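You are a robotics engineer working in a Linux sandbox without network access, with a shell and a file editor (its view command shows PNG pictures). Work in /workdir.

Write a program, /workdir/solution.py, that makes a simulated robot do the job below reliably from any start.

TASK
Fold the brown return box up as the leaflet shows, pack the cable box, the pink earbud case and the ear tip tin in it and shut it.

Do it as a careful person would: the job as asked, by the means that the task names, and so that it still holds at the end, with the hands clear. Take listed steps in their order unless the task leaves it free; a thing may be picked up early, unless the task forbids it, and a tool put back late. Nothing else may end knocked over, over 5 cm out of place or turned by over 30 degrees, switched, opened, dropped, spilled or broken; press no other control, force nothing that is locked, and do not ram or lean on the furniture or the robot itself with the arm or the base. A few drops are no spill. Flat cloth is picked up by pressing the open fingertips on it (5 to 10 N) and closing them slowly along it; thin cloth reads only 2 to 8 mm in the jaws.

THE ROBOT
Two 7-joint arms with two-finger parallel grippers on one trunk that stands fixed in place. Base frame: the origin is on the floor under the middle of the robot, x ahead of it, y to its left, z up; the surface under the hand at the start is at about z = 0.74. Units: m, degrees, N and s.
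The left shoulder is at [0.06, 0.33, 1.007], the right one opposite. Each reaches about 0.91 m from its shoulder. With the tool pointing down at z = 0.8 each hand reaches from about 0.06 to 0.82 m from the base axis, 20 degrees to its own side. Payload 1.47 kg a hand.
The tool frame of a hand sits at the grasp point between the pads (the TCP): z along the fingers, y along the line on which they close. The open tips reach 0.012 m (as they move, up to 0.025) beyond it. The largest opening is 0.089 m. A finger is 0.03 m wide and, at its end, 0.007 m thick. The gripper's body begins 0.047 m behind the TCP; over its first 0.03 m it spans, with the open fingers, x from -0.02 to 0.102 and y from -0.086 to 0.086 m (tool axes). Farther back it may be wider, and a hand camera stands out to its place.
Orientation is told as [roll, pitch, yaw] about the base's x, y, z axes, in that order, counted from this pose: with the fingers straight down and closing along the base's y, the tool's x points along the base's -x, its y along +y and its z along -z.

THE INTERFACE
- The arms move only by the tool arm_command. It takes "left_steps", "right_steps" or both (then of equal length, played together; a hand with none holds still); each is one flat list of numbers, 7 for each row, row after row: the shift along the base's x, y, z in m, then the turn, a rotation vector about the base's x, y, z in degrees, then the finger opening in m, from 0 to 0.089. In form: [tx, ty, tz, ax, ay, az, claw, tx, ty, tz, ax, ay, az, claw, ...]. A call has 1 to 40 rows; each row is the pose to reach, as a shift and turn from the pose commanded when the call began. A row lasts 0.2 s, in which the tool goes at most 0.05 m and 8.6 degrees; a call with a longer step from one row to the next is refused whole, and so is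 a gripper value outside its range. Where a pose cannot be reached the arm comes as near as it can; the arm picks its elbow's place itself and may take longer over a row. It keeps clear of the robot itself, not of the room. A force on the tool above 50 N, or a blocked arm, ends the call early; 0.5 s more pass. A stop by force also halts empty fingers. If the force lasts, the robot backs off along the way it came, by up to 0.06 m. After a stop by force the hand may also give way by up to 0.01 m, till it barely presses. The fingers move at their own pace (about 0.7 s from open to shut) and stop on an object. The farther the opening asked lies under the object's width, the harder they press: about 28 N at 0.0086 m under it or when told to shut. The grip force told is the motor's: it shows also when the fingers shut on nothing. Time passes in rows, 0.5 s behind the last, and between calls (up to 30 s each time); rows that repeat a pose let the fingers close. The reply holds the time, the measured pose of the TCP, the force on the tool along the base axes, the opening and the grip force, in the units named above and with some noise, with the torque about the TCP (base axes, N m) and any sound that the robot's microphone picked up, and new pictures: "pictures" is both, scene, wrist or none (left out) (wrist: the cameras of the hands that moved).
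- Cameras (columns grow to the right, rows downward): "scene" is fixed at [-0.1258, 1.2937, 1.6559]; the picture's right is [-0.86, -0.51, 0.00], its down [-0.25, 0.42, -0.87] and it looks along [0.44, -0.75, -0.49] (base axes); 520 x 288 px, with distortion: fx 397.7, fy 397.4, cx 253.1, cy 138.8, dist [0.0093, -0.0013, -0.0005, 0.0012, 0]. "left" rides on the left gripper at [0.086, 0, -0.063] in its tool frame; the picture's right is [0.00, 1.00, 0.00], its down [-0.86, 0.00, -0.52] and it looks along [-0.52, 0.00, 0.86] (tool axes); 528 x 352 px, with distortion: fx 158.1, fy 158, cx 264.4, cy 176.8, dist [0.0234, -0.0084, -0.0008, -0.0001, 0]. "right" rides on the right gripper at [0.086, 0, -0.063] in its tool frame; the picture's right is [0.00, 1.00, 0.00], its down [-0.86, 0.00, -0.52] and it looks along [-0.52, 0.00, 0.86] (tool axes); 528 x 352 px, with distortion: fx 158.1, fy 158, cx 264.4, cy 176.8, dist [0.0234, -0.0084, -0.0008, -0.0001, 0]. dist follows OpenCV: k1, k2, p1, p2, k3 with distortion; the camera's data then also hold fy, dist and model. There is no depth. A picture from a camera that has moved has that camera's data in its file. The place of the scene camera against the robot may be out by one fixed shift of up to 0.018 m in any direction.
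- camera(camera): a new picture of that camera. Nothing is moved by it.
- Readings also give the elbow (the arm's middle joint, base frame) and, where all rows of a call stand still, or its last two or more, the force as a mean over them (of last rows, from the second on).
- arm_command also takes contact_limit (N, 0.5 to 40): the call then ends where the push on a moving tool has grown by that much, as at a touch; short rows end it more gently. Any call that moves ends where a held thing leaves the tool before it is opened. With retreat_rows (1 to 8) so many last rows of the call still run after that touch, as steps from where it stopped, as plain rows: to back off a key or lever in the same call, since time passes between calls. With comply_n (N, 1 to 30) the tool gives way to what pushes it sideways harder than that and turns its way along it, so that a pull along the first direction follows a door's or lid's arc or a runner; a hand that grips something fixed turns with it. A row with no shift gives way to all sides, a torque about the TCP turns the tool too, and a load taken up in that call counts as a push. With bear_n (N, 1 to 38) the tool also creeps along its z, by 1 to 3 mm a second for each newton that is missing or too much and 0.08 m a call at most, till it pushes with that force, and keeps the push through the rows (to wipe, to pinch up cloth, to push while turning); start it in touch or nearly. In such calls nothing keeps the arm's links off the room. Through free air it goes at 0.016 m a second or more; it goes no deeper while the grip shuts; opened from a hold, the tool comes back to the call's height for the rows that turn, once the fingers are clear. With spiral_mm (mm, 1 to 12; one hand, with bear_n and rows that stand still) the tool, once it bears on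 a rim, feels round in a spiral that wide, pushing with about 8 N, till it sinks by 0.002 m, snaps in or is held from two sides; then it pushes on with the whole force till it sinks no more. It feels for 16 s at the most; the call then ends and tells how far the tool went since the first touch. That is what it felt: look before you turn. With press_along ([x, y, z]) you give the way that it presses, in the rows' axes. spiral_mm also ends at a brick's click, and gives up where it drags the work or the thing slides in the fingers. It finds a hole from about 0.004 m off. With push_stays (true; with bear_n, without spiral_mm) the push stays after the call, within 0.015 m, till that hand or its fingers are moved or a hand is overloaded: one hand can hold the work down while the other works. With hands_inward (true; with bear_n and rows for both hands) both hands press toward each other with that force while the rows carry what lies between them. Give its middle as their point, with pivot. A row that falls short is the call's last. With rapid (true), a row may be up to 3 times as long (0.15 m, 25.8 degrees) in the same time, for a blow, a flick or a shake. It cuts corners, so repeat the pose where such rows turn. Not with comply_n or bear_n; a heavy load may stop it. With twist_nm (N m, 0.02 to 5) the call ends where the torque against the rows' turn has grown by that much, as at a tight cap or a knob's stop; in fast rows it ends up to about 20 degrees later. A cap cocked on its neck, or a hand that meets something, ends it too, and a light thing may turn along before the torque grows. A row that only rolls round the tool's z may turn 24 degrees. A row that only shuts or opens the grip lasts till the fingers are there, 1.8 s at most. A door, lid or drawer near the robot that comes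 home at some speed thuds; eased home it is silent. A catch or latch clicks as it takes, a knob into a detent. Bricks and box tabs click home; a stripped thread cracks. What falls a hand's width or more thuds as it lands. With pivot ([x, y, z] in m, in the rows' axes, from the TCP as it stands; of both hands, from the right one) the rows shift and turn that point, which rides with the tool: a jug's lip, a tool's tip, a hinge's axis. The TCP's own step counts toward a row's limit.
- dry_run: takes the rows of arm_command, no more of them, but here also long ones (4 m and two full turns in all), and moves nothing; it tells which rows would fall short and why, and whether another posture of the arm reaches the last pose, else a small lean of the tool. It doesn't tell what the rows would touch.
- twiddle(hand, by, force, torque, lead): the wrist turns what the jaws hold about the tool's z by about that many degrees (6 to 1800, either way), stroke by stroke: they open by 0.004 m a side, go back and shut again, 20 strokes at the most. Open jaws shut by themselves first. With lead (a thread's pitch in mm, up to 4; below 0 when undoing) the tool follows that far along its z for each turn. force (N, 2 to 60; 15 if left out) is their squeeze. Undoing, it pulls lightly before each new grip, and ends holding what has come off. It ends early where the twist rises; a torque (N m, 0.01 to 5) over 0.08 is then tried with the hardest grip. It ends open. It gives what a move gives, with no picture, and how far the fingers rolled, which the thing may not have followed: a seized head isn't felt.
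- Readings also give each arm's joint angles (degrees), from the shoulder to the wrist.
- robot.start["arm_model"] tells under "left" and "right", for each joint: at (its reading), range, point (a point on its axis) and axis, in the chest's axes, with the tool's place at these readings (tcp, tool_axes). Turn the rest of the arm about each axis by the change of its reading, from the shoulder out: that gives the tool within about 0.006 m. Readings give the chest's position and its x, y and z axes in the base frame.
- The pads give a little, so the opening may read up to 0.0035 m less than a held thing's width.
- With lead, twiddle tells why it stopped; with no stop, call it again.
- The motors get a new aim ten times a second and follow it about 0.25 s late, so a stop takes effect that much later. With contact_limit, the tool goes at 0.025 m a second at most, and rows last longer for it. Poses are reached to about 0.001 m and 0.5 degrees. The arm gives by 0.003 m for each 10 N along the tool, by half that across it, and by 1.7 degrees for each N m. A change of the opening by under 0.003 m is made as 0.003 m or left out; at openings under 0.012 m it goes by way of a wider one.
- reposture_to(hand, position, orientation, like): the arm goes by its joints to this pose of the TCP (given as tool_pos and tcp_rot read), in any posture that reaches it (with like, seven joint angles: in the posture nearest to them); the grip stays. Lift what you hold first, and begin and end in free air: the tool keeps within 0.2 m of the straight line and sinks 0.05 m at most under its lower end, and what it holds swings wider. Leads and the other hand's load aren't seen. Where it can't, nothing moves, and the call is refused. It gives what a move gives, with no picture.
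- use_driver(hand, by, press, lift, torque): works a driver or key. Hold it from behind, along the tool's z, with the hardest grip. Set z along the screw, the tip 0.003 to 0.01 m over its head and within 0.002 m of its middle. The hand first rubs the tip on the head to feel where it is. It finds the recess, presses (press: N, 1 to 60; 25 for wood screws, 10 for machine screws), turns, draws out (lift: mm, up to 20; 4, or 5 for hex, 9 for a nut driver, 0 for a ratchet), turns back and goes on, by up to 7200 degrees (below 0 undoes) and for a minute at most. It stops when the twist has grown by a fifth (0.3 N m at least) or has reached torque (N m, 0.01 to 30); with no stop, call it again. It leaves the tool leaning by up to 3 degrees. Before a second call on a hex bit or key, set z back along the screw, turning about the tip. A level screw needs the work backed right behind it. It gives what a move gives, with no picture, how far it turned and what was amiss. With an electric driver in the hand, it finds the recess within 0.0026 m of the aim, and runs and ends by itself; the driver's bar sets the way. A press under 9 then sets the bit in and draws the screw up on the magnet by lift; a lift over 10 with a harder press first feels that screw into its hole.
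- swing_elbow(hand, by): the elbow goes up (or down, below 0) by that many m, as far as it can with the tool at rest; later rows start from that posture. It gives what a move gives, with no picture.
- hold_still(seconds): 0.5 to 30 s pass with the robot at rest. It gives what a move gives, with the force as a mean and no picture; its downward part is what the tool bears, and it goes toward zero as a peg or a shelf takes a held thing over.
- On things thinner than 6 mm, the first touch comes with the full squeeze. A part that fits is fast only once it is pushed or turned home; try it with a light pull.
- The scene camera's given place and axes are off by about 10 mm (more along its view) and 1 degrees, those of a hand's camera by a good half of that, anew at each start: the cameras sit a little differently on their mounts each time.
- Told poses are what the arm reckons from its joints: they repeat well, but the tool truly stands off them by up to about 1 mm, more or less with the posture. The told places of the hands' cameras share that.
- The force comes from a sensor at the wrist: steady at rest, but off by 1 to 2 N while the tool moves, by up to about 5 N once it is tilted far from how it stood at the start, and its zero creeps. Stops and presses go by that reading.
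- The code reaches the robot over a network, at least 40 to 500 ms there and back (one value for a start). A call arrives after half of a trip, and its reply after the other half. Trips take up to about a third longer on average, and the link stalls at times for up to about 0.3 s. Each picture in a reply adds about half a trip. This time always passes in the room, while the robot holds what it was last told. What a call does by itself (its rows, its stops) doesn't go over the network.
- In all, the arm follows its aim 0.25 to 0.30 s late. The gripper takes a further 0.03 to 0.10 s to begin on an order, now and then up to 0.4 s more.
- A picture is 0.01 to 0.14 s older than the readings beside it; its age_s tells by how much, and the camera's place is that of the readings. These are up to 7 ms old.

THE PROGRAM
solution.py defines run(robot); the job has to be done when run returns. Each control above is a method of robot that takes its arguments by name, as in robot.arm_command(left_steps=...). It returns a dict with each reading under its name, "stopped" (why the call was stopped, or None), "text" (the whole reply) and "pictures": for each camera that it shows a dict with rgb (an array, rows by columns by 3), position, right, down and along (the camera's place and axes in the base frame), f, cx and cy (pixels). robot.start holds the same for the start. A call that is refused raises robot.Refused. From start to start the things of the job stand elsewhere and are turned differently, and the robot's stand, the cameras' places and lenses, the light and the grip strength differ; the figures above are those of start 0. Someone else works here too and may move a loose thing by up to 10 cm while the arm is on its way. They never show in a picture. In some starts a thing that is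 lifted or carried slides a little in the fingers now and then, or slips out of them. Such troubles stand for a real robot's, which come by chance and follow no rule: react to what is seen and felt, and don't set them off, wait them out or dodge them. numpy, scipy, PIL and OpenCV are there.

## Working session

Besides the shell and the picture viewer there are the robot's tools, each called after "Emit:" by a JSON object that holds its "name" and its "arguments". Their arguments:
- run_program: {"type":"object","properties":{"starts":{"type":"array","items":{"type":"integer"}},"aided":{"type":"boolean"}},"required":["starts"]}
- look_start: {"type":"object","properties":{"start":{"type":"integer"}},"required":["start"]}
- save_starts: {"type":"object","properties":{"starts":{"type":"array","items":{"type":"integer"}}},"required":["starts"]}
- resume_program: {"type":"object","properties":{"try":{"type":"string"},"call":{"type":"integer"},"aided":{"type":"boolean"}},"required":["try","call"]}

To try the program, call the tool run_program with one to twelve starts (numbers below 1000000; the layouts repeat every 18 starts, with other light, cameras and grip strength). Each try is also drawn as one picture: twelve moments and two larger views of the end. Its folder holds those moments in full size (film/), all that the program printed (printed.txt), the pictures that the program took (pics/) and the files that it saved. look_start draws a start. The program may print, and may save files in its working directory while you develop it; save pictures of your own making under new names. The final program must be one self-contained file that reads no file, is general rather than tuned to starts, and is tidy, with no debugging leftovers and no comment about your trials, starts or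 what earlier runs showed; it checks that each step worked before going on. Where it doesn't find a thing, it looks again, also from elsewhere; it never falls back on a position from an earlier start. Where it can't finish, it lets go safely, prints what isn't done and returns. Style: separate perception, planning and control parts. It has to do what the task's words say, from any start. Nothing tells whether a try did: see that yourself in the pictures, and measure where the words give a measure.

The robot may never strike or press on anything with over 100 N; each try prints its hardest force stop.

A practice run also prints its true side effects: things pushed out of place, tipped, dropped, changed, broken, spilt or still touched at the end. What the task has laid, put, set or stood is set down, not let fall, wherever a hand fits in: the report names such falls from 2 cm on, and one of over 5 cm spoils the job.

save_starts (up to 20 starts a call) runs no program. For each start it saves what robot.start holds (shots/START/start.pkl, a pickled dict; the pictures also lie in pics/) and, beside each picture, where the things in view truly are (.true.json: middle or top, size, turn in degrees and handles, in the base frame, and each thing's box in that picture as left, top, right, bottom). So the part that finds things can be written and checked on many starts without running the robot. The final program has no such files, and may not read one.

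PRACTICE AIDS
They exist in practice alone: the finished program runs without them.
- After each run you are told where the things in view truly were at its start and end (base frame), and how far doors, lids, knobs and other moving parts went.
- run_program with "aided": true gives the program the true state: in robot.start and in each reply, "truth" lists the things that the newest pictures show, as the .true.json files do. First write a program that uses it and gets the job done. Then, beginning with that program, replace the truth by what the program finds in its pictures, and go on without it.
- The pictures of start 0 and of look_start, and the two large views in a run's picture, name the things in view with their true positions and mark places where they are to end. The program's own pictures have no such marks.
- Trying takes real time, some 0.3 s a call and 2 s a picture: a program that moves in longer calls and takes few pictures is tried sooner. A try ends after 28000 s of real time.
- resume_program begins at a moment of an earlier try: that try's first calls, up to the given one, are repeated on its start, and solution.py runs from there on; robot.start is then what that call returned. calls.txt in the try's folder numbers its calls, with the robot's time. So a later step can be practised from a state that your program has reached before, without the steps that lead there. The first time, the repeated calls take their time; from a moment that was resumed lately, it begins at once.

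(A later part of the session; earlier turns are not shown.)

View /workdir/v/f.png

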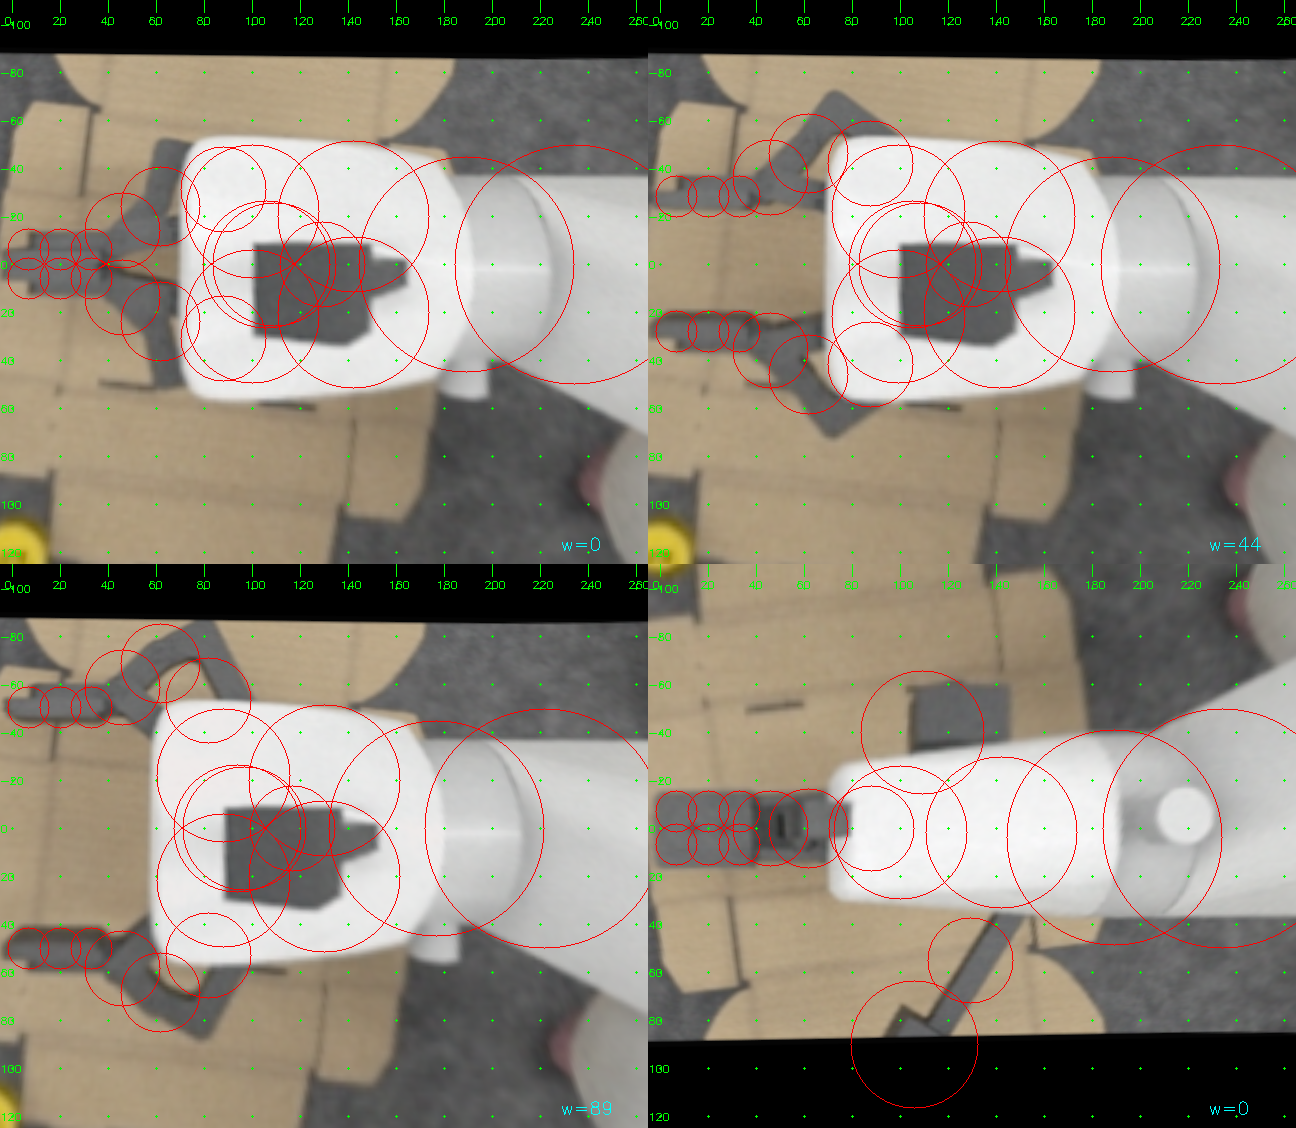

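```bash
cd /workdir && ls && wc -l src/*.py && cat src/a_geometry.py
```

```text
build.py
dev
last.sh
pics
runs
shots
solution.py
src
src_046
start0
v
  267 src/a_geometry.py
  404 src/b_perception.py
  395 src/c_planning.py
  141 src/d_control.py
  539 src/e_job.py
  108 src/z_debug.py
 1854 total
"""Fold the return box as the leaflet shows, pack three things in it and shut it.

Lengths are in mm and angles in degrees.  Places are in the base axes with z = 0 on the desk,
or in the box's own axes: u from the front wall to the lid, v to the left of that, z up.
The file has five parts: geometry, perception, planning, control and the job itself.
"""
import re
from dataclasses import dataclass, field, replace
from functools import partial

import cv2
import numpy as np
from scipy.optimize import least_squares
from scipy.spatial import cKDTree
from scipy.spatial.transform import Rotation


# ======================================================================================
# Geometry: poses, the hands, the box and the things to pack
# ======================================================================================

DESK = np.array([0.0, 0.0, 740.0])
X, Y, Z = np.eye(3)
FINGERS_DOWN = np.diag([-1.0, 1.0, -1.0])
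HANDS = ("left", "right")
SIGN = {"left": 1, "right": -1}
OTHER = {"left": "right", "right": "left"}
WIDE = 89.0


class Trouble(Exception):
    """A step did not work."""


def sin(angle):
    return np.sin(np.radians(angle))


def cos(angle):
    return np.cos(np.radians(angle))


def wrap(angle, middle=0.0, period=360.0):
    return (angle - middle + period / 2) % period - period / 2 + middle


def unit(vector):
    return np.asarray(vector, float) / np.linalg.norm(vector)


def spin(axis, angle):
    return Rotation.from_rotvec(unit(axis) * angle, degrees=True).as_matrix()


def angle_between(first, second):
    return np.degrees(Rotation.from_matrix(second @ first.T).magnitude())


def facing(yaw, lean=0.0, toward=X):
    """Tool axes at this yaw, with the top of the tool leaning toward a level direction."""
    return spin(np.cross(Z, toward), lean) @ spin(Z, yaw) @ FINGERS_DOWN


def finger_reach(opening):
    """How far the fingertips stand beyond the TCP."""
    return np.sqrt(55.0 ** 2 - (opening / 2 - 9.0) ** 2) - 30.04


@dataclass(frozen=True)
class Pose:
    """Place of the TCP, axes of the tool and opening of the fingers."""
    p: np.ndarray
    axes: np.ndarray
    opening: float

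    def __add__(self, shift):
        return replace(self, p=self.p + shift)

    def __sub__(self, shift):
        return replace(self, p=self.p - shift)

    def opened(self, opening):
        return replace(self, opening=opening)

    def turned(self, rotation, about):
        return Pose(about + rotation @ (self.p - about), rotation @ self.axes, self.opening)

    def toward(self, goal, share):
        turn = Rotation.from_matrix(goal.axes @ self.axes.T).as_rotvec() * share
        return Pose(self.p + (goal.p - self.p) * share,
                    Rotation.from_rotvec(turn).as_matrix() @ self.axes,
                    self.opening + (goal.opening - self.opening) * share)

    def yaw(self):
        """The turn about the upright that is left once the lean is taken out."""
        m = self.axes @ FINGERS_DOWN
        return np.degrees(np.arctan2(m[1, 0] - m[0, 1], m[0, 0] + m[1, 1]))


def tips_at(point, axes, opening=0.0, x=0.0, y=0.0):
    """The pose that puts the spot (x, y) of the plane of the fingertips at a point."""
    return Pose(np.asarray(point, float) - axes @ [x, y, finger_reach(opening)], axes, opening)


def pad_at(point, side, axes, opening):
    """The pose that puts the tip of the pad of the finger on that side at a point."""
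    return tips_at(point, axes, opening, y=np.sign(axes[:, 1] @ side) * opening / 2)


def shoulder(hand):
    return np.array([60.0, 330.0 * SIGN[hand], 1007.0]) - DESK


def wrist(pose):
    return pose.p - 246.0 * pose.axes[:, 2]


def hand_balls(pose, camera=True):
    """Balls (x, y, z, radius) that cover a hand."""
    half, tip = pose.opening / 2, finger_reach(pose.opening)
    balls = [(4, 0, -165, 45), (0, 0, -210, 50), (-40, 0, -85, 26)]
    for side in (1, -1):
        balls += [(x, side * (half + 6), tip - back, 9) for x in (-7, 7) for back in (7, 20, 33)]
        balls += [(0, side * (half + 14), tip - 46, 16), (0, side * (half + 24), tip - 62, 17),
                  (0, side * (half + 62) / 2, tip / 2 - 76, 18), (2, side * 22, -76, 28),
                  (2, side * 20, -118, 32)]
    if camera:
        balls += [(90, 0, -82, 27), (55, 0, -105, 18)]
    balls = np.array(balls, float)
    return np.c_[pose.p + balls[:, :3] @ pose.axes.T, balls[:, 3]]


CARD = 3.0


def _mirrored(half):
    return half + [(u, -v) for u, v in reversed(half)]


def _panels():
    """name: (parent, point on the hinge, way from the hinge to the free edge, flat outline)"""
    panels = {
        "floor": (None, (0, 0), X, _mirrored([(-61.5, 91.5), (61.6, 91.5)])),
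        "front wall": ("floor", (-61.5, 0), -X, _mirrored([(-61.5, 93), (-111.5, 93)])),
        "wall top": ("front wall", (-111.5, 0), -X, _mirrored([(-111.5, 89), (-118.4, 89)])),
        "inner wall": ("wall top", (-118.4, 0), -X, _mirrored([(-118.4, 88.7), (-164.8, 86)])),
        "back wall": ("floor", (61.6, 0), X, _mirrored([(61.6, 91.5), (111.6, 91.5)])),
        "lid": ("back wall", (111.6, 0), X, _mirrored([(111.6, 86.9), (224.6, 86.9)])),
        "flap": ("lid", (224.6, 0), X, _mirrored([(224.6, 82.5), (267.8, 71.3)])),
    }
    wing = [(119.3, 86.9), (120.9, 94.8), (127, 103.8), (135.9, 112), (148.7, 120.5),
            (166, 129.3), (203.3, 129.3), (219.8, 86.9)]
    ear = [(58.3, 94.7), (116.6, 94.7), (116.6, 129.7), (96.8, 139.7), (58.3, 139.7)]
    side = [(-58.3, 91.5), (58.3, 91.5), (58.3, 141.8), (-58.3, 141.8)]
    tab = [(-164.8, 35), (-167.7, 37), (-167.7, 66), (-164.8, 68)]
    for name, s in SIGN.items():
        panels[f"{name} tab"] = ("inner wall", (-164.8, 0), -X, [(u, s * v) for u, v in tab])
        panels[f"{name} wing"] = ("lid", (187, s * 86.9), s * Y, [(u, s * v) for u, v in wing])
        panels[f"{name} side"] = ("floor", (0, s * 91.5), s * Y, [(u, s * v) for u, v in side])
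        for end, e in (("front", -1), ("back", 1)):
            panels[f"{name} {end} ear"] = (f"{name} side", (e * 58.3, 0), e * X,
                                           [(e * u, s * v) for u, v in ear])
    return panels


PANELS = _panels()
BACK_HINGE = np.array([61.6, 0.0, CARD / 2])


@dataclass(frozen=True)
class Box:
    """Where the box lies and how far its panels are folded.

    The fold named "tipped" is the angle by which the tray is tipped back while the lid lies still."""
    x: float
    y: float
    yaw: float
    folds: dict = field(default_factory=dict)

    @property
    def origin(self):
        return np.array([self.x, self.y, 0.0])

    @property
    def axes(self):
        c, s = cos(self.yaw), sin(self.yaw)
        return np.array([[c, -s, 0], [s, c, 0], [0, 0, 1.0]])

    def point(self, local):
        return self.origin + np.asarray(local, float) @ self.axes.T

    def local(self, point):
        return (np.asarray(point, float) - self.origin) @ self.axes

    def pose(self, local):
        return Pose(self.point(local.p), self.axes @ local.axes, local.opening)

    def fold(self, name):
        return self.folds.get(name, 0.0)

    def folded(self, folds):
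        return replace(self, folds={**self.folds, **folds})

    def moved(self, dx, dy, turn=0.0):
        return replace(self, x=self.x + dx, y=self.y + dy, yaw=self.yaw + turn)

    def offset(self, other):
        """How far apart the two are, at the worse end of the blank."""
        ends = [[-165, 0, 0], [225, 0, 0]]
        return np.linalg.norm(self.point(ends) - other.point(ends), axis=1).max()

    def faces(self):
        """name: the corners of that panel's two faces, shaped (2, corners, 3)"""
        rotation = spin(Y, self.fold("tipped"))
        frames = {None: (self.axes @ rotation, self.point(BACK_HINGE - rotation @ BACK_HINGE))}
        faces = {}
        for name, (parent, hinge, way, outline) in PANELS.items():
            axes, origin = frames[parent]
            angle = self.fold(name) + (self.fold("tipped") if name == "back wall" else 0)
            if angle:
                rotation = spin(np.cross(way, Z), angle)
                pivot = np.array([*hinge, CARD / 2])
                axes, origin = axes @ rotation, origin + axes @ (pivot - rotation @ pivot)
            frames[name] = axes, origin
            corners = np.array([[(u, v, z) for u, v in outline] for z in (0.0, CARD)])
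            faces[name] = origin + corners @ axes.T
        return faces


@dataclass(frozen=True)
class Thing:
    """A thing to pack: its size, how round its corners are and where it lies."""
    name: str
    length: float
    width: float
    height: float
    corner: float
    x: float = 0.0
    y: float = 0.0
    yaw: float = 0.0

    @property
    def foot(self):
        return np.array([self.x, self.y, 0.0])

    @property
    def round(self):
        return self.length == self.width

    def at(self, x, y, yaw):
        return replace(self, x=x, y=y, yaw=yaw)

    def hull(self):
        """Points on the surface, enough to give the outline from any side."""
        around = np.arange(7.5, 360, 15)
        ring = np.c_[cos(around), sin(around), 0 * around]
        core = np.sign(ring) * [self.length / 2 - self.corner, self.width / 2 - self.corner, 0]
        bevel = 1.0 if self.round else self.height / 4
        levels = [(0, bevel), (bevel, 0), (self.height - bevel, 0), (self.height, bevel)]
        points = np.vstack([core + ring * max(self.corner - inset, 0) + z * Z for z, inset in levels])
        return self.foot + points @ spin(Z, self.yaw).T


CABLE_BOX = Thing("cable box", 56, 40, 18, 0)
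EARBUD_CASE = Thing("earbud case", 58, 44, 23, 15)
TIN = Thing("ear tip tin", 39, 39, 17, 19.5)
THINGS = (EARBUD_CASE, TIN, CABLE_BOX)
```

```bash
cd /workdir && cat src/c_planning.py
```

```text
# ======================================================================================
# Planning: ways for the hands, and places for the box and the things
# ======================================================================================

def hover(u, v, yaw, height=150.0, opening=WIDE):
    return tips_at([u, v, height], facing(yaw), opening)


def home(hand, box):
    """A place to wait, beside the box and out of the other hand's way."""
    return hover(430, SIGN[hand] * np.clip(SIGN[hand] * box.y + 290, 200, 460), 180, 180)


def stretch(hand, pose):
    return np.linalg.norm(wrist(pose) - shoulder(hand))


def within_reach(hand, poses):
    return all(stretch(hand, pose) < 690 and wrist(pose)[0] > 250 for pose in poses)


def hand_yaw(hand, pose):
    """The yaw, counted within the range that the last joint of this arm covers."""
    return wrap(pose.yaw(), 150 * SIGN[hand])


def transit(hand, start, goal, height):
    """Up to a height, across, and down, turning the way that the wrist allows."""
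    yaws = np.array([hand_yaw(hand, pose) for pose in (start, goal)])
    leans = np.array([Rotation.from_matrix(pose.axes @ facing(yaw).T).as_rotvec()
                      for pose, yaw in zip((start, goal), yaws)])
    first, last = (pose + max(height - pose.p[2], 0) * Z for pose in (start, goal))
    path = [first]
    for share in np.linspace(0, 1, int(np.ptp(yaws) // 23) + 2)[1:]:
        blend = np.array([1 - share, share])
        axes = Rotation.from_rotvec(blend @ leans).as_matrix() @ facing(blend @ yaws)
        path.append(replace(first.toward(last, share), axes=axes))
    return path + [goal]


def cut_into_rows(paths, pace, turn):
    """Paths of one or two hands, played together, in steps no longer than pace and turn."""
    count = max(len(path) for path in paths.values())
    paths = {hand: path + path[-1:] * (count - len(path)) for hand, path in paths.items()}
    rows = []
    for k in range(count - 1):
        legs = {hand: path[k:k + 2] for hand, path in paths.items()}
        parts = max(max(np.linalg.norm(b.p - a.p) / pace, angle_between(a.axes, b.axes) / turn,
                        abs(b.opening - a.opening) / 30) for a, b in legs.values())
        for share in np.linspace(0, 1, max(int(np.ceil(parts - 1e-6)), 1) + 1)[1:]:
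            rows.append({hand: a.toward(b, share) for hand, (a, b) in legs.items()})
    return rows


def outward(hand, point):
    """The level way from the shoulder to a point, and how far that is."""
    offset = (point - shoulder(hand)) * [1, 1, 0]
    return unit(offset), np.linalg.norm(offset)


def give(hand, box, point):
    """How far the fingertips give at a point of the box, in mm per N and the box's axes."""
    way, distance = outward(hand, box.point(point))
    way = way @ box.axes
    return (np.diag([0.7, 0.7, np.interp(distance, [300, 600], [0.37, 0.72])])
            + 0.28 * (np.outer(way, Z) + np.outer(Z, way)))


def holder(u, v, yaw, lean, toward):
    """Shut fingers that stand on the card and lean away from the other hand."""
    return tips_at([u, v, CARD + 3], facing(yaw, lean, toward))


def side_holder(hand, box):
    """Where this hand holds the blank down while the other one raises a side."""
    pose = holder(0, 25 * SIGN[hand], 180, 22, SIGN[hand] * Y)
    if within_reach(hand, [box.pose(pose)]):
        return pose
    own_end = np.sign(SIGN[hand] * sin(box.yaw))
    return holder(50 * own_end, 0, -90, 32, own_end * X)


def end_holder(hand):
    """Where this hand holds the floor down while the other one works at the other end."""
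    return holder(-35 * SIGN[hand], 0, -90, 30, -SIGN[hand] * X)


LID_HOLDER = holder(135, 0, 0, 10, -X)


@dataclass(frozen=True)
class Crease:
    """A panel that lies flat on the desk, and the ways of the finger that folds it up.

    The pad of one finger presses on the panel's cut edge and curls it up.  That leaves the
    edge in the air, so the finger gets under it and folds the panel over."""
    hinge: np.ndarray
    way: np.ndarray
    length: float
    yaw: float

    OPENING = 44.0
    LEAN = 5.6
    PUSH = 10.5

    def pad(self, radius, angle, lean, opening=OPENING, rise=0.0):
        point = self.hinge + radius * (cos(angle) * self.way + sin(angle) * Z) + rise * Z
        return pad_at(point, self.way, facing(self.yaw, lean, self.way), opening)

    def shifted(self, shift):
        return replace(self, hinge=self.hinge + shift)

    def at_edge(self, gap):
        return self.pad(self.length + gap, 0, self.LEAN)

    def curl(self, compliance, top):
        """Follow the edge on its arc, aiming so far past it that the pad keeps its hold."""
        path = []
        for angle in np.arange(0, top + 1, 5):
            along = cos(angle) * self.way + sin(angle) * Z
            across = sin(angle) * self.way - cos(angle) * Z
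            force = self.PUSH * along + 2.9 * min(1, angle / 14) * across
            lead = compliance @ force * [1, 1, min(1, 0.3 + angle / 5)]
            path.append(self.pad(self.length - 0.3, angle, self.LEAN + angle / 5) - lead)
        return path

    def let_go(self):
        return [self.pad(self.length - 3, 30, 14), self.pad(self.length + 4, 22, 18),
                self.pad(self.length + 8, 0, 22, rise=3)]

    def hook(self):
        return [self.pad(self.length - 5, 0, 22, rise=3)] + [self.pad(self.length - 6, a, 22) for a in (15, 30, 45)]

    def fold_over(self, top, lean):
        """On to an angle well past the one wanted, since the card springs back."""
        return [self.pad(self.length - 9, angle, np.interp(angle, [60, top], [22, lean]),
                         np.interp(angle, [60, 0.9 * top], [self.OPENING, 22]),
                         np.interp(angle, [60, 130, 170], [0, 1.5, 4]))
                for angle in np.linspace(60, top, 8)]

    def leave(self, top, lean, spread):
        """Back and away.  With `spread` the other finger leaves the panel leaning outward a little."""
        back = self.fold_over(top, lean)[-2:2:-1] + [self.pad(self.length - 6, 80, 20, 40)]
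        back.append(self.pad(self.length - 6, 45, 20, 29) if spread else self.pad(self.length, 60, 20, 50))
        return back + [self.pad(self.length + 8, 45, 20, 60), self.pad(self.length + 8, 45, 20, 60, 60)]


SIDES = {name: Crease(91.5 * s * Y, s * Y, 50.3, 180) for name, s in SIGN.items()}
WINGS = {name: Crease(187 * X + 86.9 * s * Y, s * Y, 42.4, 180) for name, s in SIGN.items()}
FLAP = Crease(224.6 * X, X, 43.2, -90)
INNER_WALL = Crease(-111.5 * X, -X, 53.3, -90)


def side_grip(lean, opening):
    """The jaws astride the raised right side, leaning outward with it."""
    axes = facing(180, lean, -Y)
    return tips_at(SIDES["right"].hinge + CARD / 2 * Z - 24 * axes[:, 2], axes, 4).opened(opening)


def ear_sweep(side, end):
    """Shut fingers swing an ear (end: -1 front, 1 back) from outside the box far into it.

    They lean so that only their tips touch: a push higher up would tilt the side and jam the ear."""
    axes = facing(-90, 20, end * X)

    def peg(angle, radius=42.0):
        clear = CARD / 2 + 7 * abs(sin(angle)) + 15 * abs(cos(angle))
        out, inward = radius * cos(angle) + clear * sin(angle), radius * sin(angle) - clear * cos(angle)
        return tips_at([end * (58.3 + out), SIGN[side] * (93 - inward), np.interp(angle, [60, 100], [9, 12])], axes)

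    start = tips_at([end * 88, SIGN[side] * 172, 9], axes)
    sweep = [start + 65 * Z, start] + [peg(angle) for angle in range(-40, 161, 20)]
    return sweep, [peg(140), peg(120), peg(100), peg(80), peg(70), peg(70) + 65 * Z]


def side_nudge(side):
    """Shut fingers push a side from outside until it stands upright."""
    return [tips_at([-20, SIGN[side] * (v + 15), z], facing(-90))
            for v, z in ((125, 75), (125, 36), (100, 36), (89.5, 36))]


def front_wall_lift(crease):
    """From under the curled edge of the inner wall until the front wall stands, and away."""
    wall = replace(crease, hinge=crease.hinge + 50 * X)
    hook = [wall.pad(111, 2, 22, WIDE)] + [wall.pad(r, a, 22, WIDE) for r, a in ((98.5, 2), (98, 10), (97, 20))]
    lift = ((96, 32, 22, 89), (94, 45, 22, 89), (85, 52, 22, 70), (70, 55, 22, 55), (52, 60, 22, 50),
            (43, 75, 18, 50), (42, 90, 10, 50))
    away = ((43, 70, 15, 60), (55, 45, 22, 80), (70, 35, 22, 89), (70, 35, 22, 89, 75))
    return hook, [wall.pad(*row) for row in lift], [wall.pad(*row) for row in away]


def inner_wall_roll():
    """Shut fingers push the walls up and over; then one finger draws the inner wall down."""
    def pushing(u, z, lean):
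        return tips_at([u, 0, z], facing(-90, lean, -X))

    def drawing(angle, radius, lean, opening=None):
        u, z = -55.5 + radius * sin(angle), 52 + radius * cos(angle)
        return pad_at([u, 0, z], X, facing(-90, lean, -X), opening or (u + 63.5) / cos(lean))

    approach = [pushing(-158, 120, 35), pushing(-158, 58, 35)]
    over = [pushing(*row) for row in ((-120, 60, 35), (-95, 72, 32), (-75, 82, 28), (-55, 85, 24), (-42, 83, 22))]
    down = [drawing(*row) for row in ((40, 37, 22, 20), (50, 38, 22, 55), (75, 40, 22, 55), (100, 41, 20),
                                      (125, 41, 14), (140, 41, 8), (152, 41, 4))]
    return approach, over + down


def wall_pinch(opening, height):
    """One pad stays against the front wall while the other closes on the inner wall."""
    return pad_at([-63.5, 0, height], -X, facing(-90), max(opening, 9)).opened(opening)


def wall_grip(height, tipped, opening):
    """The jaws astride the finished front wall, with the tray tipped about its back crease."""
    return tips_at([-58.4, 0, height], facing(-90), 9).opened(opening).turned(spin(Y, tipped), BACK_HINGE)


def lid_pusher(u, z, lean=33.0, opening=60.0):
    """The right hand, with the outer corner of its leading fingertip at (u, z)."""
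    return pad_at([u + 6.3 * cos(lean), 0, z - 6.3 * sin(lean)], -X, facing(-90, lean, X), opening)


def under_lid(angle):
    """The back of that finger under the far edge of the open lid."""
    return lid_pusher(63.6 + 163 * cos(angle), 163 * sin(angle) - np.interp(angle, [36, 45, 85], [20, 22, 34]))


def on_lid(gape, lean=33.0):
    """That fingertip on the lid, while the other finger keeps the back wall from giving way."""
    off = max(0, 6.3 * sin(lean - gape))
    u, z = 61.6 - 76 * cos(gape) + off * sin(gape), 51.5 + 76 * sin(gape) + off * cos(gape)
    return lid_pusher(u, z, lean, 86 if gape > 20 else min(86, (64 - u) / cos(lean) - 6.3))


def front_pusher(u, z, lean=33.0, x=-15.0):
    """The shut left hand, with the upper edge of its fingertips at (u, z)."""
    return tips_at([u, 0, z], facing(0, lean, -X), x=x)


def on_flap(gape, fold, radius=33.0):
    return front_pusher(61.6 - 113 * cos(gape) - radius * cos(fold - gape),
                        51.5 + 113 * sin(gape) - radius * sin(fold - gape))


def areas(box, rectangles):
    """Outlines on the desk of rectangles (from u, to u, half width) about the box's middle line."""
    return [box.point([(u, v, 0) for u in (low, high) for v in (-half, half)]) for low, high, half in rectangles]


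BLANK = ((-170, -116, 92), (-120, 222, 145), (222, 272, 86))
SIDE_WORK = ((-25, 25, 185),)
SITE_WORK = ((-170, 120, 145), (-212, -160, 25), (-110, 110, 192), (60, 280, 135), (162, 212, 172),
             (260, 310, 25))


def choose_site(desk):
    """Where to fold the box: crosswise, front wall to the left, in reach of both hands."""
    x = max(desk.front + 165, 465)

    def cost(y):
        site = Box(x, y, -90)
        left_end = desk.room(site.point([(-170, -95, 0), (-170, 95, 0), (-212, 0, 0)])).min()
        flap_edge = desk.room(site.point([(274, 0, 0)]))[0]
        return abs(y - 20) + 10 * max(25 - left_end, 0) + 5 * max(14 - flap_edge, 0)

    return Box(x, min(np.arange(-50, 75, 5.0), key=cost), -90)


def choose_side_place(box, site):
    """Where to raise the left side: where the blank lies, if the hands can do it there."""
    crease = SIDES["left"]
    work = [box.pose(pose) for pose in crease.let_go() + crease.fold_over(165, 12)]
    return box if within_reach("left", work) else site.moved(-15, 0, 30)


def box_way(start, goal):
    """Places of the box on its way; it keeps off whatever stands behind its two ends."""
    def far_end(box):
        return np.vstack(areas(box, BLANK))[:, 0].max()

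    limit = max(far_end(start), far_end(goal))
    shift = np.array([goal.x - start.x, goal.y - start.y, wrap(goal.yaw - start.yaw)])
    places = [start.moved(*shift * [1 - (1 - share) ** 2, 1 - (1 - share) ** 2, share])
              for share in np.linspace(0, 1, 21)]
    return [place.moved(min(limit - far_end(place), 0), 0) for place in places]


def keep_free(box, site, sides_done):
    """How far each cell of the desk lies from where the blank or a finger has yet to go."""
    outlines = areas(site, SITE_WORK)
    stops = [box, site]
    if not sides_done:
        stops.insert(1, choose_side_place(box, site))
        outlines += areas(stops[0], SIDE_WORK) + areas(stops[1], SIDE_WORK)
    for start, goal in zip(stops, stops[1:]):
        outlines += [outline for place in box_way(start, goal) for outline in areas(place, BLANK)]
    return DESK_GRID.distance(DESK_GRID.cover(outlines))


def nearer_hand(point):
    return "left" if point[1] > 0 else "right"


def choose_parking(thing, others, desk, free):
    """The nearest spot on the bare desk at which a thing is out of the way."""
    points, hand = DESK_GRID.points, nearer_hand(thing.foot)
    radius = np.linalg.norm(thing.hull() - thing.foot, axis=1).max()
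    distance = np.linalg.norm(points - shoulder(hand) * [1, 1, 0], axis=-1)
    shortfalls = [radius + 12 - free, radius + 32 - desk.to_unsafe, distance - 660, 300 - distance,
                  290 - points[..., 0]]
    shortfalls += [85 - np.linalg.norm(points - other.foot, axis=-1) for other in others]
    cost = np.linalg.norm(points - thing.foot, axis=-1) + 60 * sum(np.maximum(s, 0) for s in shortfalls)
    cost += 2 * np.maximum(90 - desk.to_clutter, 0)
    return points[np.unravel_index(cost.argmin(), cost.shape)]


class Obstacles:
    """The raised panels of the box, some of the things, and what else stands on the desk."""

    def __init__(self, desk, box, things):
        points = [thing.hull() for thing in things]
        for face in box.faces().values():
            rim = np.linspace(face[0], np.roll(face[0], 1, axis=0), 14).reshape(-1, 3)
            points.append(np.linspace(rim, rim.mean(0), 6).reshape(-1, 3))
        points = np.vstack(points + [[(0, 0, 999)]])
        self.desk, self.tree = desk, cKDTree(points[points[:, 2] > 2 * CARD])

    def merit(self, poses):
        """The higher, the farther a hand in these poses stays from all of it."""
        balls = np.vstack([hand_balls(pose) for pose in poses])
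        gap = (self.tree.query(balls[:, :3])[0] - balls[:, 3]).min()
        room = (self.desk.room(balls[:, :3]) + 0.45 * balls[:, 2] - 1.1 * balls[:, 3]).min()
        return min(gap, 12) + min(room, 40) / 2


def wrist_strain(hand, pose):
    return abs(hand_yaw(hand, pose) - 160 * SIGN[hand])


def grip_on(foot, yaw, span, opening):
    """The jaws across a thing that stands at foot."""
    return tips_at(foot + 8 * Z, facing(yaw), span).opened(opening)


def choose_grip_yaw(hand, thing, span, obstacles):
    turns = range(0, 360, 30) if thing.round else (0, 180) if span == thing.width else (90, 270)

    def merit(yaw):
        pose = grip_on(thing.foot, yaw, span, min(span + 22, WIDE))
        return obstacles.merit([pose, pose + 40 * Z]) - wrist_strain(hand, pose) / 30

    return max((thing.yaw + turn for turn in turns), key=merit)


CARRY_HEIGHT = 32.0
# For each thing: its place in the tray (u, v), and whether the jaws shut along u or along v.
PACKING = {CABLE_BOX.name: (4, 54, "u"), EARBUD_CASE.name: (4, -3, "v"), TIN.name: (2, -54, "u")}


def packing_span(thing):
    return thing.length if PACKING[thing.name][2] == "u" else thing.width


def way_into_tray(hand, thing, grip, box, obstacles):
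    """Low over the desk and round the raised lid, then over the rim to the thing's place.

    Gives the way and the pose in which the thing stands on the tray's floor."""
    span, (slot_u, slot_v, along) = packing_span(thing), PACKING[thing.name]
    slots = [box.pose(grip_on(np.array([slot_u, slot_v, CARD]), yaw, span, grip.opening))
             for yaw in ((90, -90) if along == "u" else (0, 180))]
    u, v, _ = box.local(thing.foot)
    routes = [[(u, v), (np.clip(u, -110, 0), np.clip(v, -140, 140))]]
    if u > 20:
        routes = [[(u, v), (u, side * lane), (50, side * lane), (10, side * 140)]
                  for side in (1, -1) for lane in (160, 180, 200, 220)]

    def way(route, slot, turn_at):
        stops = [replace(grip if k <= turn_at else slot, p=box.point([*spot, grip.p[2] + CARRY_HEIGHT]))
                 for k, spot in enumerate(route)]
        turn = transit(hand, stops[turn_at], replace(stops[turn_at], axes=slot.axes), 0)
        over = slot + 58 * Z
        return stops[:turn_at] + turn + stops[turn_at + 1:] + [replace(over, p=np.r_[stops[-1].p[:2], over.p[2]]), over]

    def merit(option):
        path, slot = option
        poses = [row[hand] for row in cut_into_rows({hand: path}, 30, 30)]
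        overhang = max(obstacles.desk.front + 35 - min(pose.p[0] for pose in poses), 0)
        overreach = max(max(stretch(hand, pose) for pose in poses) - 675, 0)
        return (obstacles.merit(poses) - overhang / 4 - overreach - len(poses) / 4
                - wrist_strain(hand, slot) / 30)

    return max(((way(route, slot, turn_at), slot) for route in routes for slot in slots
                for turn_at in {0, len(route) - 1}), key=merit)
```

```bash
cd /workdir && cat src/d_control.py && sed -n 1,260p src/e_job.py
```

```text
# ======================================================================================
# Control: poses in, calls to the robot out
# ======================================================================================

class Arms:
    """Moves the hands along lists of poses, and tells what they feel and see."""

    def __init__(self, robot):
        self.robot, self.reply = robot, robot.start
        self.aim = {hand: self.pose(hand) for hand in HANDS}
        self.adrift = set()
        self.mounts = {hand: np.zeros(6) for hand in HANDS}
        self.clicks = 0

    def pose(self, hand):
        turn = Rotation.from_euler("xyz", self.reply[f"{hand}_tcp_rot"], degrees=True).as_matrix()
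        return Pose(np.array(self.reply[f"{hand}_tool_pos"]) * 1000 - DESK, turn @ FINGERS_DOWN,
                    self.reply[f"{hand}_opening"] * 1000)

    def force(self, hand):
        return np.array(self.reply[f"{hand}_force"])

    def grips(self, hand, width, tolerance):
        return abs(self.pose(hand).opening - width) < tolerance and self.reply[f"{hand}_grasp_force"] > 4

    def view(self, hand, picture):
        other, elbow = self.pose(OTHER[hand]), np.array(self.reply[f"{OTHER[hand]}_elbow"]) * 1000 - DESK
        forearm = np.c_[np.linspace(wrist(other), elbow, 7), np.full(7, 65)]
        balls = np.vstack([hand_balls(self.pose(hand), camera=False), hand_balls(other), forearm])
        return View(picture, hand, balls, self.mounts)

    def look(self, hand):
        return self.view(hand, self.robot.camera(camera=hand)["pictures"][hand])

    def move(self, paths, pace=40.0, turn=8.0, rest=1, carrying=False, **options):
        """Play paths for one or both hands.  Gives False if a touch that was asked for ended them."""
        rows = cut_into_rows({hand: [self.aim[hand], *path] for hand, path in paths.items()}, pace, turn)
        rows += rows[-1:] * rest
        while rows:
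            count = next((k for k, row in enumerate(rows) if k == 40 or any(
                angle_between(self.aim[hand].axes, pose.axes) > 170 for hand, pose in row.items())), len(rows))
            stopped = self._send(rows[:count], options)
            if not stopped:
                rows = rows[count:]
            elif "held thing left" in stopped and not carrying:
                row = re.search(r"stopped in row (\d+)", self.reply["text"])
                rows = rows[max(int(row.group(1)) - 1, 1) if row else count:]
            elif "as much as was asked" in stopped:
                return False
            else:
                raise Trouble(stopped)
        return True

    def _send(self, rows, options):
        steps = {}
        for hand in rows[0]:
            aim = self.aim[hand]
            steps[f"{hand}_steps"] = [float(number) for row in rows for number in (
                *(row[hand].p - aim.p) / 1000,
                *Rotation.from_matrix(row[hand].axes @ aim.axes.T).as_rotvec(degrees=True),
                np.clip(row[hand].opening, 0, WIDE) / 1000)]
        self._call(self.robot.arm_command, **steps, **options)
        text, stopped = self.reply["text"], self.reply["stopped"]
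        self.clicks += sum(line.count("click") for line in re.findall(r"heard:.*", text))
        for hand, goal in rows[-1].items():
            self.aim[hand] = goal
            short = f"{hand} hand out of reach" in text
            if stopped or short or "bear_n" in options:
                self._take_over(hand)
                self.adrift.add(hand)
            if short and not stopped and np.linalg.norm(self.pose(hand).p - goal.p) > 12:
                stopped = f"the {hand} hand cannot reach there"
        return stopped

    def _call(self, control, **arguments):
        try:
            self.reply = control(**arguments)
        except self.robot.Refused as refusal:
            raise Trouble(f"refused: {refusal}") from None

    def _take_over(self, hand):
        self.aim[hand] = self.pose(hand).opened(self.aim[hand].opening)

    def travel(self, hand, goal, height=165.0):
        """Through free air to a pose in free air."""
        start = self.aim[hand]
        if np.linalg.norm(goal.p - start.p) < 25 and angle_between(start.axes, goal.axes) < 10:
            height = 0
        self.move({hand: transit(hand, start, goal, height)}, rest=2 if hand in self.adrift else 1)
        if hand in self.adrift:
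            self.adrift.remove(hand)
            self._take_over(hand)
            self.move({hand: [goal]})

    def unwind(self, hand, pose):
        """Go to a pose with the elbow up and the last joint in the middle of its range."""
        way, _ = outward(hand, pose.p)
        swing = -SIGN[hand] * np.degrees(np.arctan2(way[1], way[0]))
        roll = SIGN[hand] * hand_yaw(hand, pose) - 180 + swing
        angles = Rotation.from_matrix(pose.axes @ FINGERS_DOWN).as_euler("xyz", degrees=True)
        self._call(self.robot.reposture_to, hand=hand, position=((pose.p + DESK) / 1000).tolist(),
                   orientation=angles.tolist(), like=[float(swing), 5.0, 0.0, 105.0, 0.0, 70.0, float(roll)])
        self.wait(0.5)
        self._take_over(hand)

    def wait(self, seconds):
        self._call(self.robot.hold_still, seconds=seconds)

    def press(self, hand, pose, force=32.0):
        """Bear down at a pose and keep bearing, slanted so that the arm's give does not drag."""
        way, distance = outward(hand, pose.p)
        down = -unit(way * np.interp(distance, [300, 600], [0.6, 0.42]) + Z)
        self.move({hand: [pose + 22 * Z]}, pace=25, rest=0)
        if not self.move({hand: [pose - 2 * down]}, pace=5, contact_limit=8.0):
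            raise Trouble("the hand met something on its way down")
        self.move({hand: [self.aim[hand]]}, rest=7, bear_n=float(-down[2] * force), push_stays=True,
                  press_along=down.tolist())
        if self.force(hand)[2] < force / 2 or self.pose(hand).p[2] > pose.p[2] + 2:
            raise Trouble("the hand does not bear on the card")

    def feel_desk(self, hand, pose):
        """How far above a pose the fingertips meet something."""
        self.move({hand: [pose + 15 * Z, pose + 4 * Z]}, pace=25)
        self.move({hand: [pose - 4 * Z]}, pace=0.6, contact_limit=1.5, rest=0)
        return self.pose(hand).p[2] - pose.p[2]

    def make_up(self, hand, share):
        """Aim on by a share of what the arm has given under its load."""
        aim = self.aim[hand]
        self.move({hand: [aim + share * (aim.p - self.pose(hand).p)]}, pace=3)

    def squeeze(self, hand, opening):
        self.move({hand: [self.aim[hand].opened(opening)]}, rest=2)

    def set_down(self, hand, pose, depth=8.0):
        """Lower what the hand holds until it stands; gives how far above the pose that was."""
        self.move({hand: [pose + 12 * Z]}, pace=15, rest=0, carrying=True, contact_limit=5.0) and self.move(
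            {hand: [pose - depth * Z]}, pace=2, rest=0, carrying=True, contact_limit=3.0)
        return self.pose(hand).p[2] - pose.p[2]


# ======================================================================================
# The job
# ======================================================================================

def doubt(panel, angles):
    return [{panel: float(angle)} for angle in angles]


def panel_doubt(panel):
    return doubt(panel, range(0, 95, 9))


def ear_doubt(side, end):
    return doubt(f"{side} {end} ear", range(-45, 100, 9))


def side_doubts(side):
    return [panel_doubt(f"{side} side"), ear_doubt(side, "front"), ear_doubt(side, "back")]


def walls(front, top, inner):
    return {"front wall": front, "wall top": top, "inner wall": inner}


def tray(tipped, back_wall):
    return {"tipped": tipped, "back wall": back_wall}


UPRIGHT_DOUBTS = [doubt(f"{side} side", (72, 80, 88)) for side in HANDS]
LATCHED = walls(90, 82, 98)
WALL_DOUBT = [LATCHED, walls(0, 0, 0), walls(0, 4, 11), walls(25, 5, 11), walls(44, 5, 11), walls(60, 40, 35),
              walls(75, 45, 45)]
TRAY_DOUBT = [tray(a, 0) for a in (28, 34, 40, 46)] + [tray(0, a) for a in (0, 25, 33, 41, 50)]
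SHUT = {"back wall": 90, "lid": 90, "flap": 90, "left wing": 90, "right wing": 90}


class Job:
    """The steps of the leaflet and the packing, each with its check."""

    def __init__(self, robot):
        self.arms = Arms(robot)
        self.box = self.site = self.desk = self.free = self.holding = None
        self.things = {}

    def steps(self):
        return [("find the box and the things", self.survey),
                ("raise the right side", partial(self.raise_side, "right")),
                ("raise the left side", partial(self.raise_side, "left")),
                ("lay the box crosswise", self.lay_crosswise),
                ("fold the back ears in", partial(self.fold_ears, "back")),
                ("fold the front ears in", partial(self.fold_ears, "front")),
                ("raise the front wall", self.raise_front_wall),
                ("lock the inner wall", self.lock_inner_wall),
                ("crease the back wall", self.tip_tray),
                ("fold the left wing", partial(self.fold_wing, "left")),
                ("fold the right wing", partial(self.fold_wing, "right")),
                ("fold the flap", self.fold_flap),
                ("raise the back wall", self.lower_tray),
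                *((f"pack the {name}", partial(self.pack, name)) for name in PACKING),
                ("shut the lid", self.shut_lid)]

    def attempt(self, name, step, tries=6):
        for count in range(tries):
            try:
                if count:
                    self.withdraw()
                    self.look_around()
                step()
                return True
            except Trouble as trouble:
                print(f"{name}: {trouble}")
        return False

    # ---- moving in the box's axes

    def go(self, hand, path, **options):
        return self.arms.move({hand: [self.box.pose(pose) for pose in path]}, **options)

    def go_both(self, left, right, **options):
        """Both hands get rows, so that one that only presses keeps its push."""
        paths = {hand: [self.box.pose(pose) for pose in path] or [self.arms.aim[hand]]
                 for hand, path in zip(HANDS, (left, right))}
        self.arms.move(paths, **options)

    def travel_height(self):
        return 200.0 if self.box and self.box.fold("back wall") > 10 else 165.0

    def fly(self, hand, pose):
        self.arms.travel(hand, self.box.pose(pose), self.travel_height())

    def go_home(self, hand):
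        self.arms.travel(hand, home(hand, self.box), self.travel_height())

    def release(self):
        if self.holding:
            hand, self.holding = self.holding[0], None
            self.go_home(hand)

    def withdraw(self):
        """Let go of whatever the jaws hold and take both hands away."""
        self.holding = None
        for hand in sorted(HANDS, key=lambda hand: -self.arms.pose(hand).p[2]):
            if self.arms.pose(hand).opening > 1.5 and self.arms.reply[f"{hand}_grasp_force"] > 4:
                self.arms.squeeze(hand, self.arms.pose(hand).opening + 14)
            self.arms.move({hand: [self.arms.aim[hand] + max(120 - self.arms.aim[hand].p[2], 10) * Z]}, pace=20)
        if self.box:
            for hand in HANDS:
                self.go_home(hand)

    # ---- looking

    def sweep_views(self):
        """Pairs of pictures of the desk, each from other places."""
        for x, y, yaw in ((560, 165, 180), (480, 185, 90), (440, 230, 180), (520, 260, 135), (420, 150, 200)):
            self.arms.move({hand: transit(hand, self.arms.aim[hand], hover(x, s * y - 15, s * yaw, 270), 0)
                            for hand, s in SIGN.items()})
            yield [self.arms.look(hand) for hand in HANDS]

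    def survey(self):
        """Find the blank and the things, learn how the cameras sit, and plan where to work."""
        pictures = self.arms.reply["pictures"]
        views = [self.arms.view(hand, pictures[hand]) for hand in HANDS if hand in pictures]
        for hand in HANDS:
            self.arms.unwind(hand, hover(430, 240 * SIGN[hand], 180, 280))
        for pair in self.sweep_views():
            views = views[-4:] + pair
            if len(views) < 6:
                continue
            guess = search_box(views, Box(500, 0, 0), np.arange(0, 360, 5))
            box, quality = fit_box(views, guess, calibrate=True, spans=(10, 6, 3, 2.5))
            for view in views:
                view.mask_robot()
            things = [find_thing(views, thing) for thing in THINGS]
            if quality > 0.8 and all(things):
                self.box, self.things = box, {thing.name: thing for thing in things}
                self.desk = DeskMap(views, box, things)
                self.site = choose_site(self.desk)
                self.free = keep_free(box, self.site, sides_done=False)
                return
        raise Trouble("they are not all in sight")

    def look_around(self):
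        """Find the box again, wherever it has got to."""
        if self.box is None:
            return
        for pair in self.sweep_views():
            box, quality = max((locate_box(view, self.box, []) for view in pair), key=lambda fit: fit[1])
            self.note_things(pair, 400)
            if quality > 0.5:
                self.box = box
                break
        for hand in HANDS:
            self.go_home(hand)

    def note_things(self, views, within=130):
        for name, thing in self.things.items():
            found = find_thing(views, thing, thing.foot, within)
            if found and np.linalg.norm(found.foot - thing.foot) > 12:
                self.things[name] = found

    def observe(self, hand, *doubts):
        """Look at the box from where the hand is; gives how far it was from where it was known."""
        view = self.arms.look(hand)
        box, quality = locate_box(view, self.box, doubts)
        if quality < 0.45:
            raise Trouble("the box does not look as it should")
        moved, self.box = self.box.offset(box), box
        self.note_things([view])
        return moved

    def inspect(self, hand, lookout, *doubts):
        for _ in range(3):
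            self.fly(hand, lookout)
            if self.observe(hand, *doubts) < 20:
                return
        raise Trouble("the box does not stay where it is")

    def expect(self, panel, least):
        if self.box.fold(panel) < least:
            raise Trouble(f"the {panel} stands at {self.box.fold(panel):.0f} degrees only")

    # ---- making room and holding the box down

    def in_the_way(self):
        return [name for name, thing in self.things.items()
                if self.free is not None and DESK_GRID.read(self.free, thing.hull()).min() < 4]

    def clear_things(self):
        for _ in range(6):
            if not self.in_the_way():
                return
            self.release()
            self.park(self.in_the_way()[0])
        raise Trouble("things are in the way")

    def prepare(self, hand, lookout, hold, *doubts):
        """Have the other hand hold the box down, and see the box from this one."""
        other = OTHER[hand]
        for _ in range(4):
            self.clear_things()
            if self.holding != (other, *hold.p):
                self.release()
                self.go_home(hand)
                self.fly(other, hold + 70 * Z)
                self.fly(hand, lookout)
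                if self.observe(hand, *doubts) > 12 or self.in_the_way():
                    self.go_home(hand)
                    self.go_home(other)
                    continue
                self.holding = (other, *hold.p)
                self.arms.press(other, self.box.pose(hold))
            self.fly(hand, lookout)
            if self.observe(hand, *doubts) < 12 and not self.in_the_way():
                return
            self.go_home(hand)
            self.release()
        raise Trouble("the box does not stay where it is")

    # ---- folding

    def push_on(self, hand, crease):
        return self.arms.force(hand) @ self.box.axes @ crease.way

    def curl_edge(self, hand, crease, top=40):
        """Feel for the desk and the panel's edge and curl it up.  Gives the crease as felt."""
        self.fly(hand, crease.at_edge(7) + 70 * Z)
        rise = self.arms.feel_desk(hand, self.box.pose(crease.at_edge(7)))
        crease = crease.shifted((rise - 0.5) * Z)
        self.go(hand, [crease.at_edge(2), crease.at_edge(-4.5)], pace=1.5, rest=2)
        pose, aim = self.arms.pose(hand), self.arms.aim[hand]
        held_back = (pose.p - aim.p) @ self.box.axes @ crease.way + (pose.opening - aim.opening) / 2
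        crease = crease.shifted((held_back - 4.5) * crease.way)
        compliance = give(hand, self.box, crease.hinge)
        self.go(hand, crease.curl(compliance, 0), pace=2, rest=2)
        missing = crease.PUSH - self.push_on(hand, crease)
        deeper = crease.shifted(-0.8 * np.clip(missing, -3, 5) * crease.way)
        self.go(hand, deeper.curl(compliance, 0) * 2 + deeper.curl(compliance, top), pace=3, rest=2)
        caught = self.push_on(hand, crease) > 4
        self.go(hand, crease.let_go(), pace=6)
        if not caught:
            raise Trouble("the finger slid off the edge")
        return crease

    def fold_panel(self, hand, panel, crease, top, lean, dwell, spread=False):
        """Fold a panel over and hold it there for `dwell` seconds, so that the crease sets."""
        if self.box.fold(panel) < 25:
            crease = self.curl_edge(hand, crease)
        else:
            self.fly(hand, crease.let_go()[-1] + 70 * Z)
            self.go(hand, crease.let_go()[-1:], pace=20)
        if not self.go(hand, crease.hook(), pace=4, rest=0, contact_limit=8.0):
            raise Trouble(f"the finger did not get under the {panel}")
        self.go(hand, crease.fold_over(top, lean), pace=7, rest=2)
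        self.arms.wait(0.4 * dwell)
        self.arms.make_up(hand, 0.4)
        self.arms.wait(0.6 * dwell)
        self.go(hand, crease.leave(top, lean, spread), pace=12, rest=0)
        self.box = self.box.folded({panel: top / 2})
```

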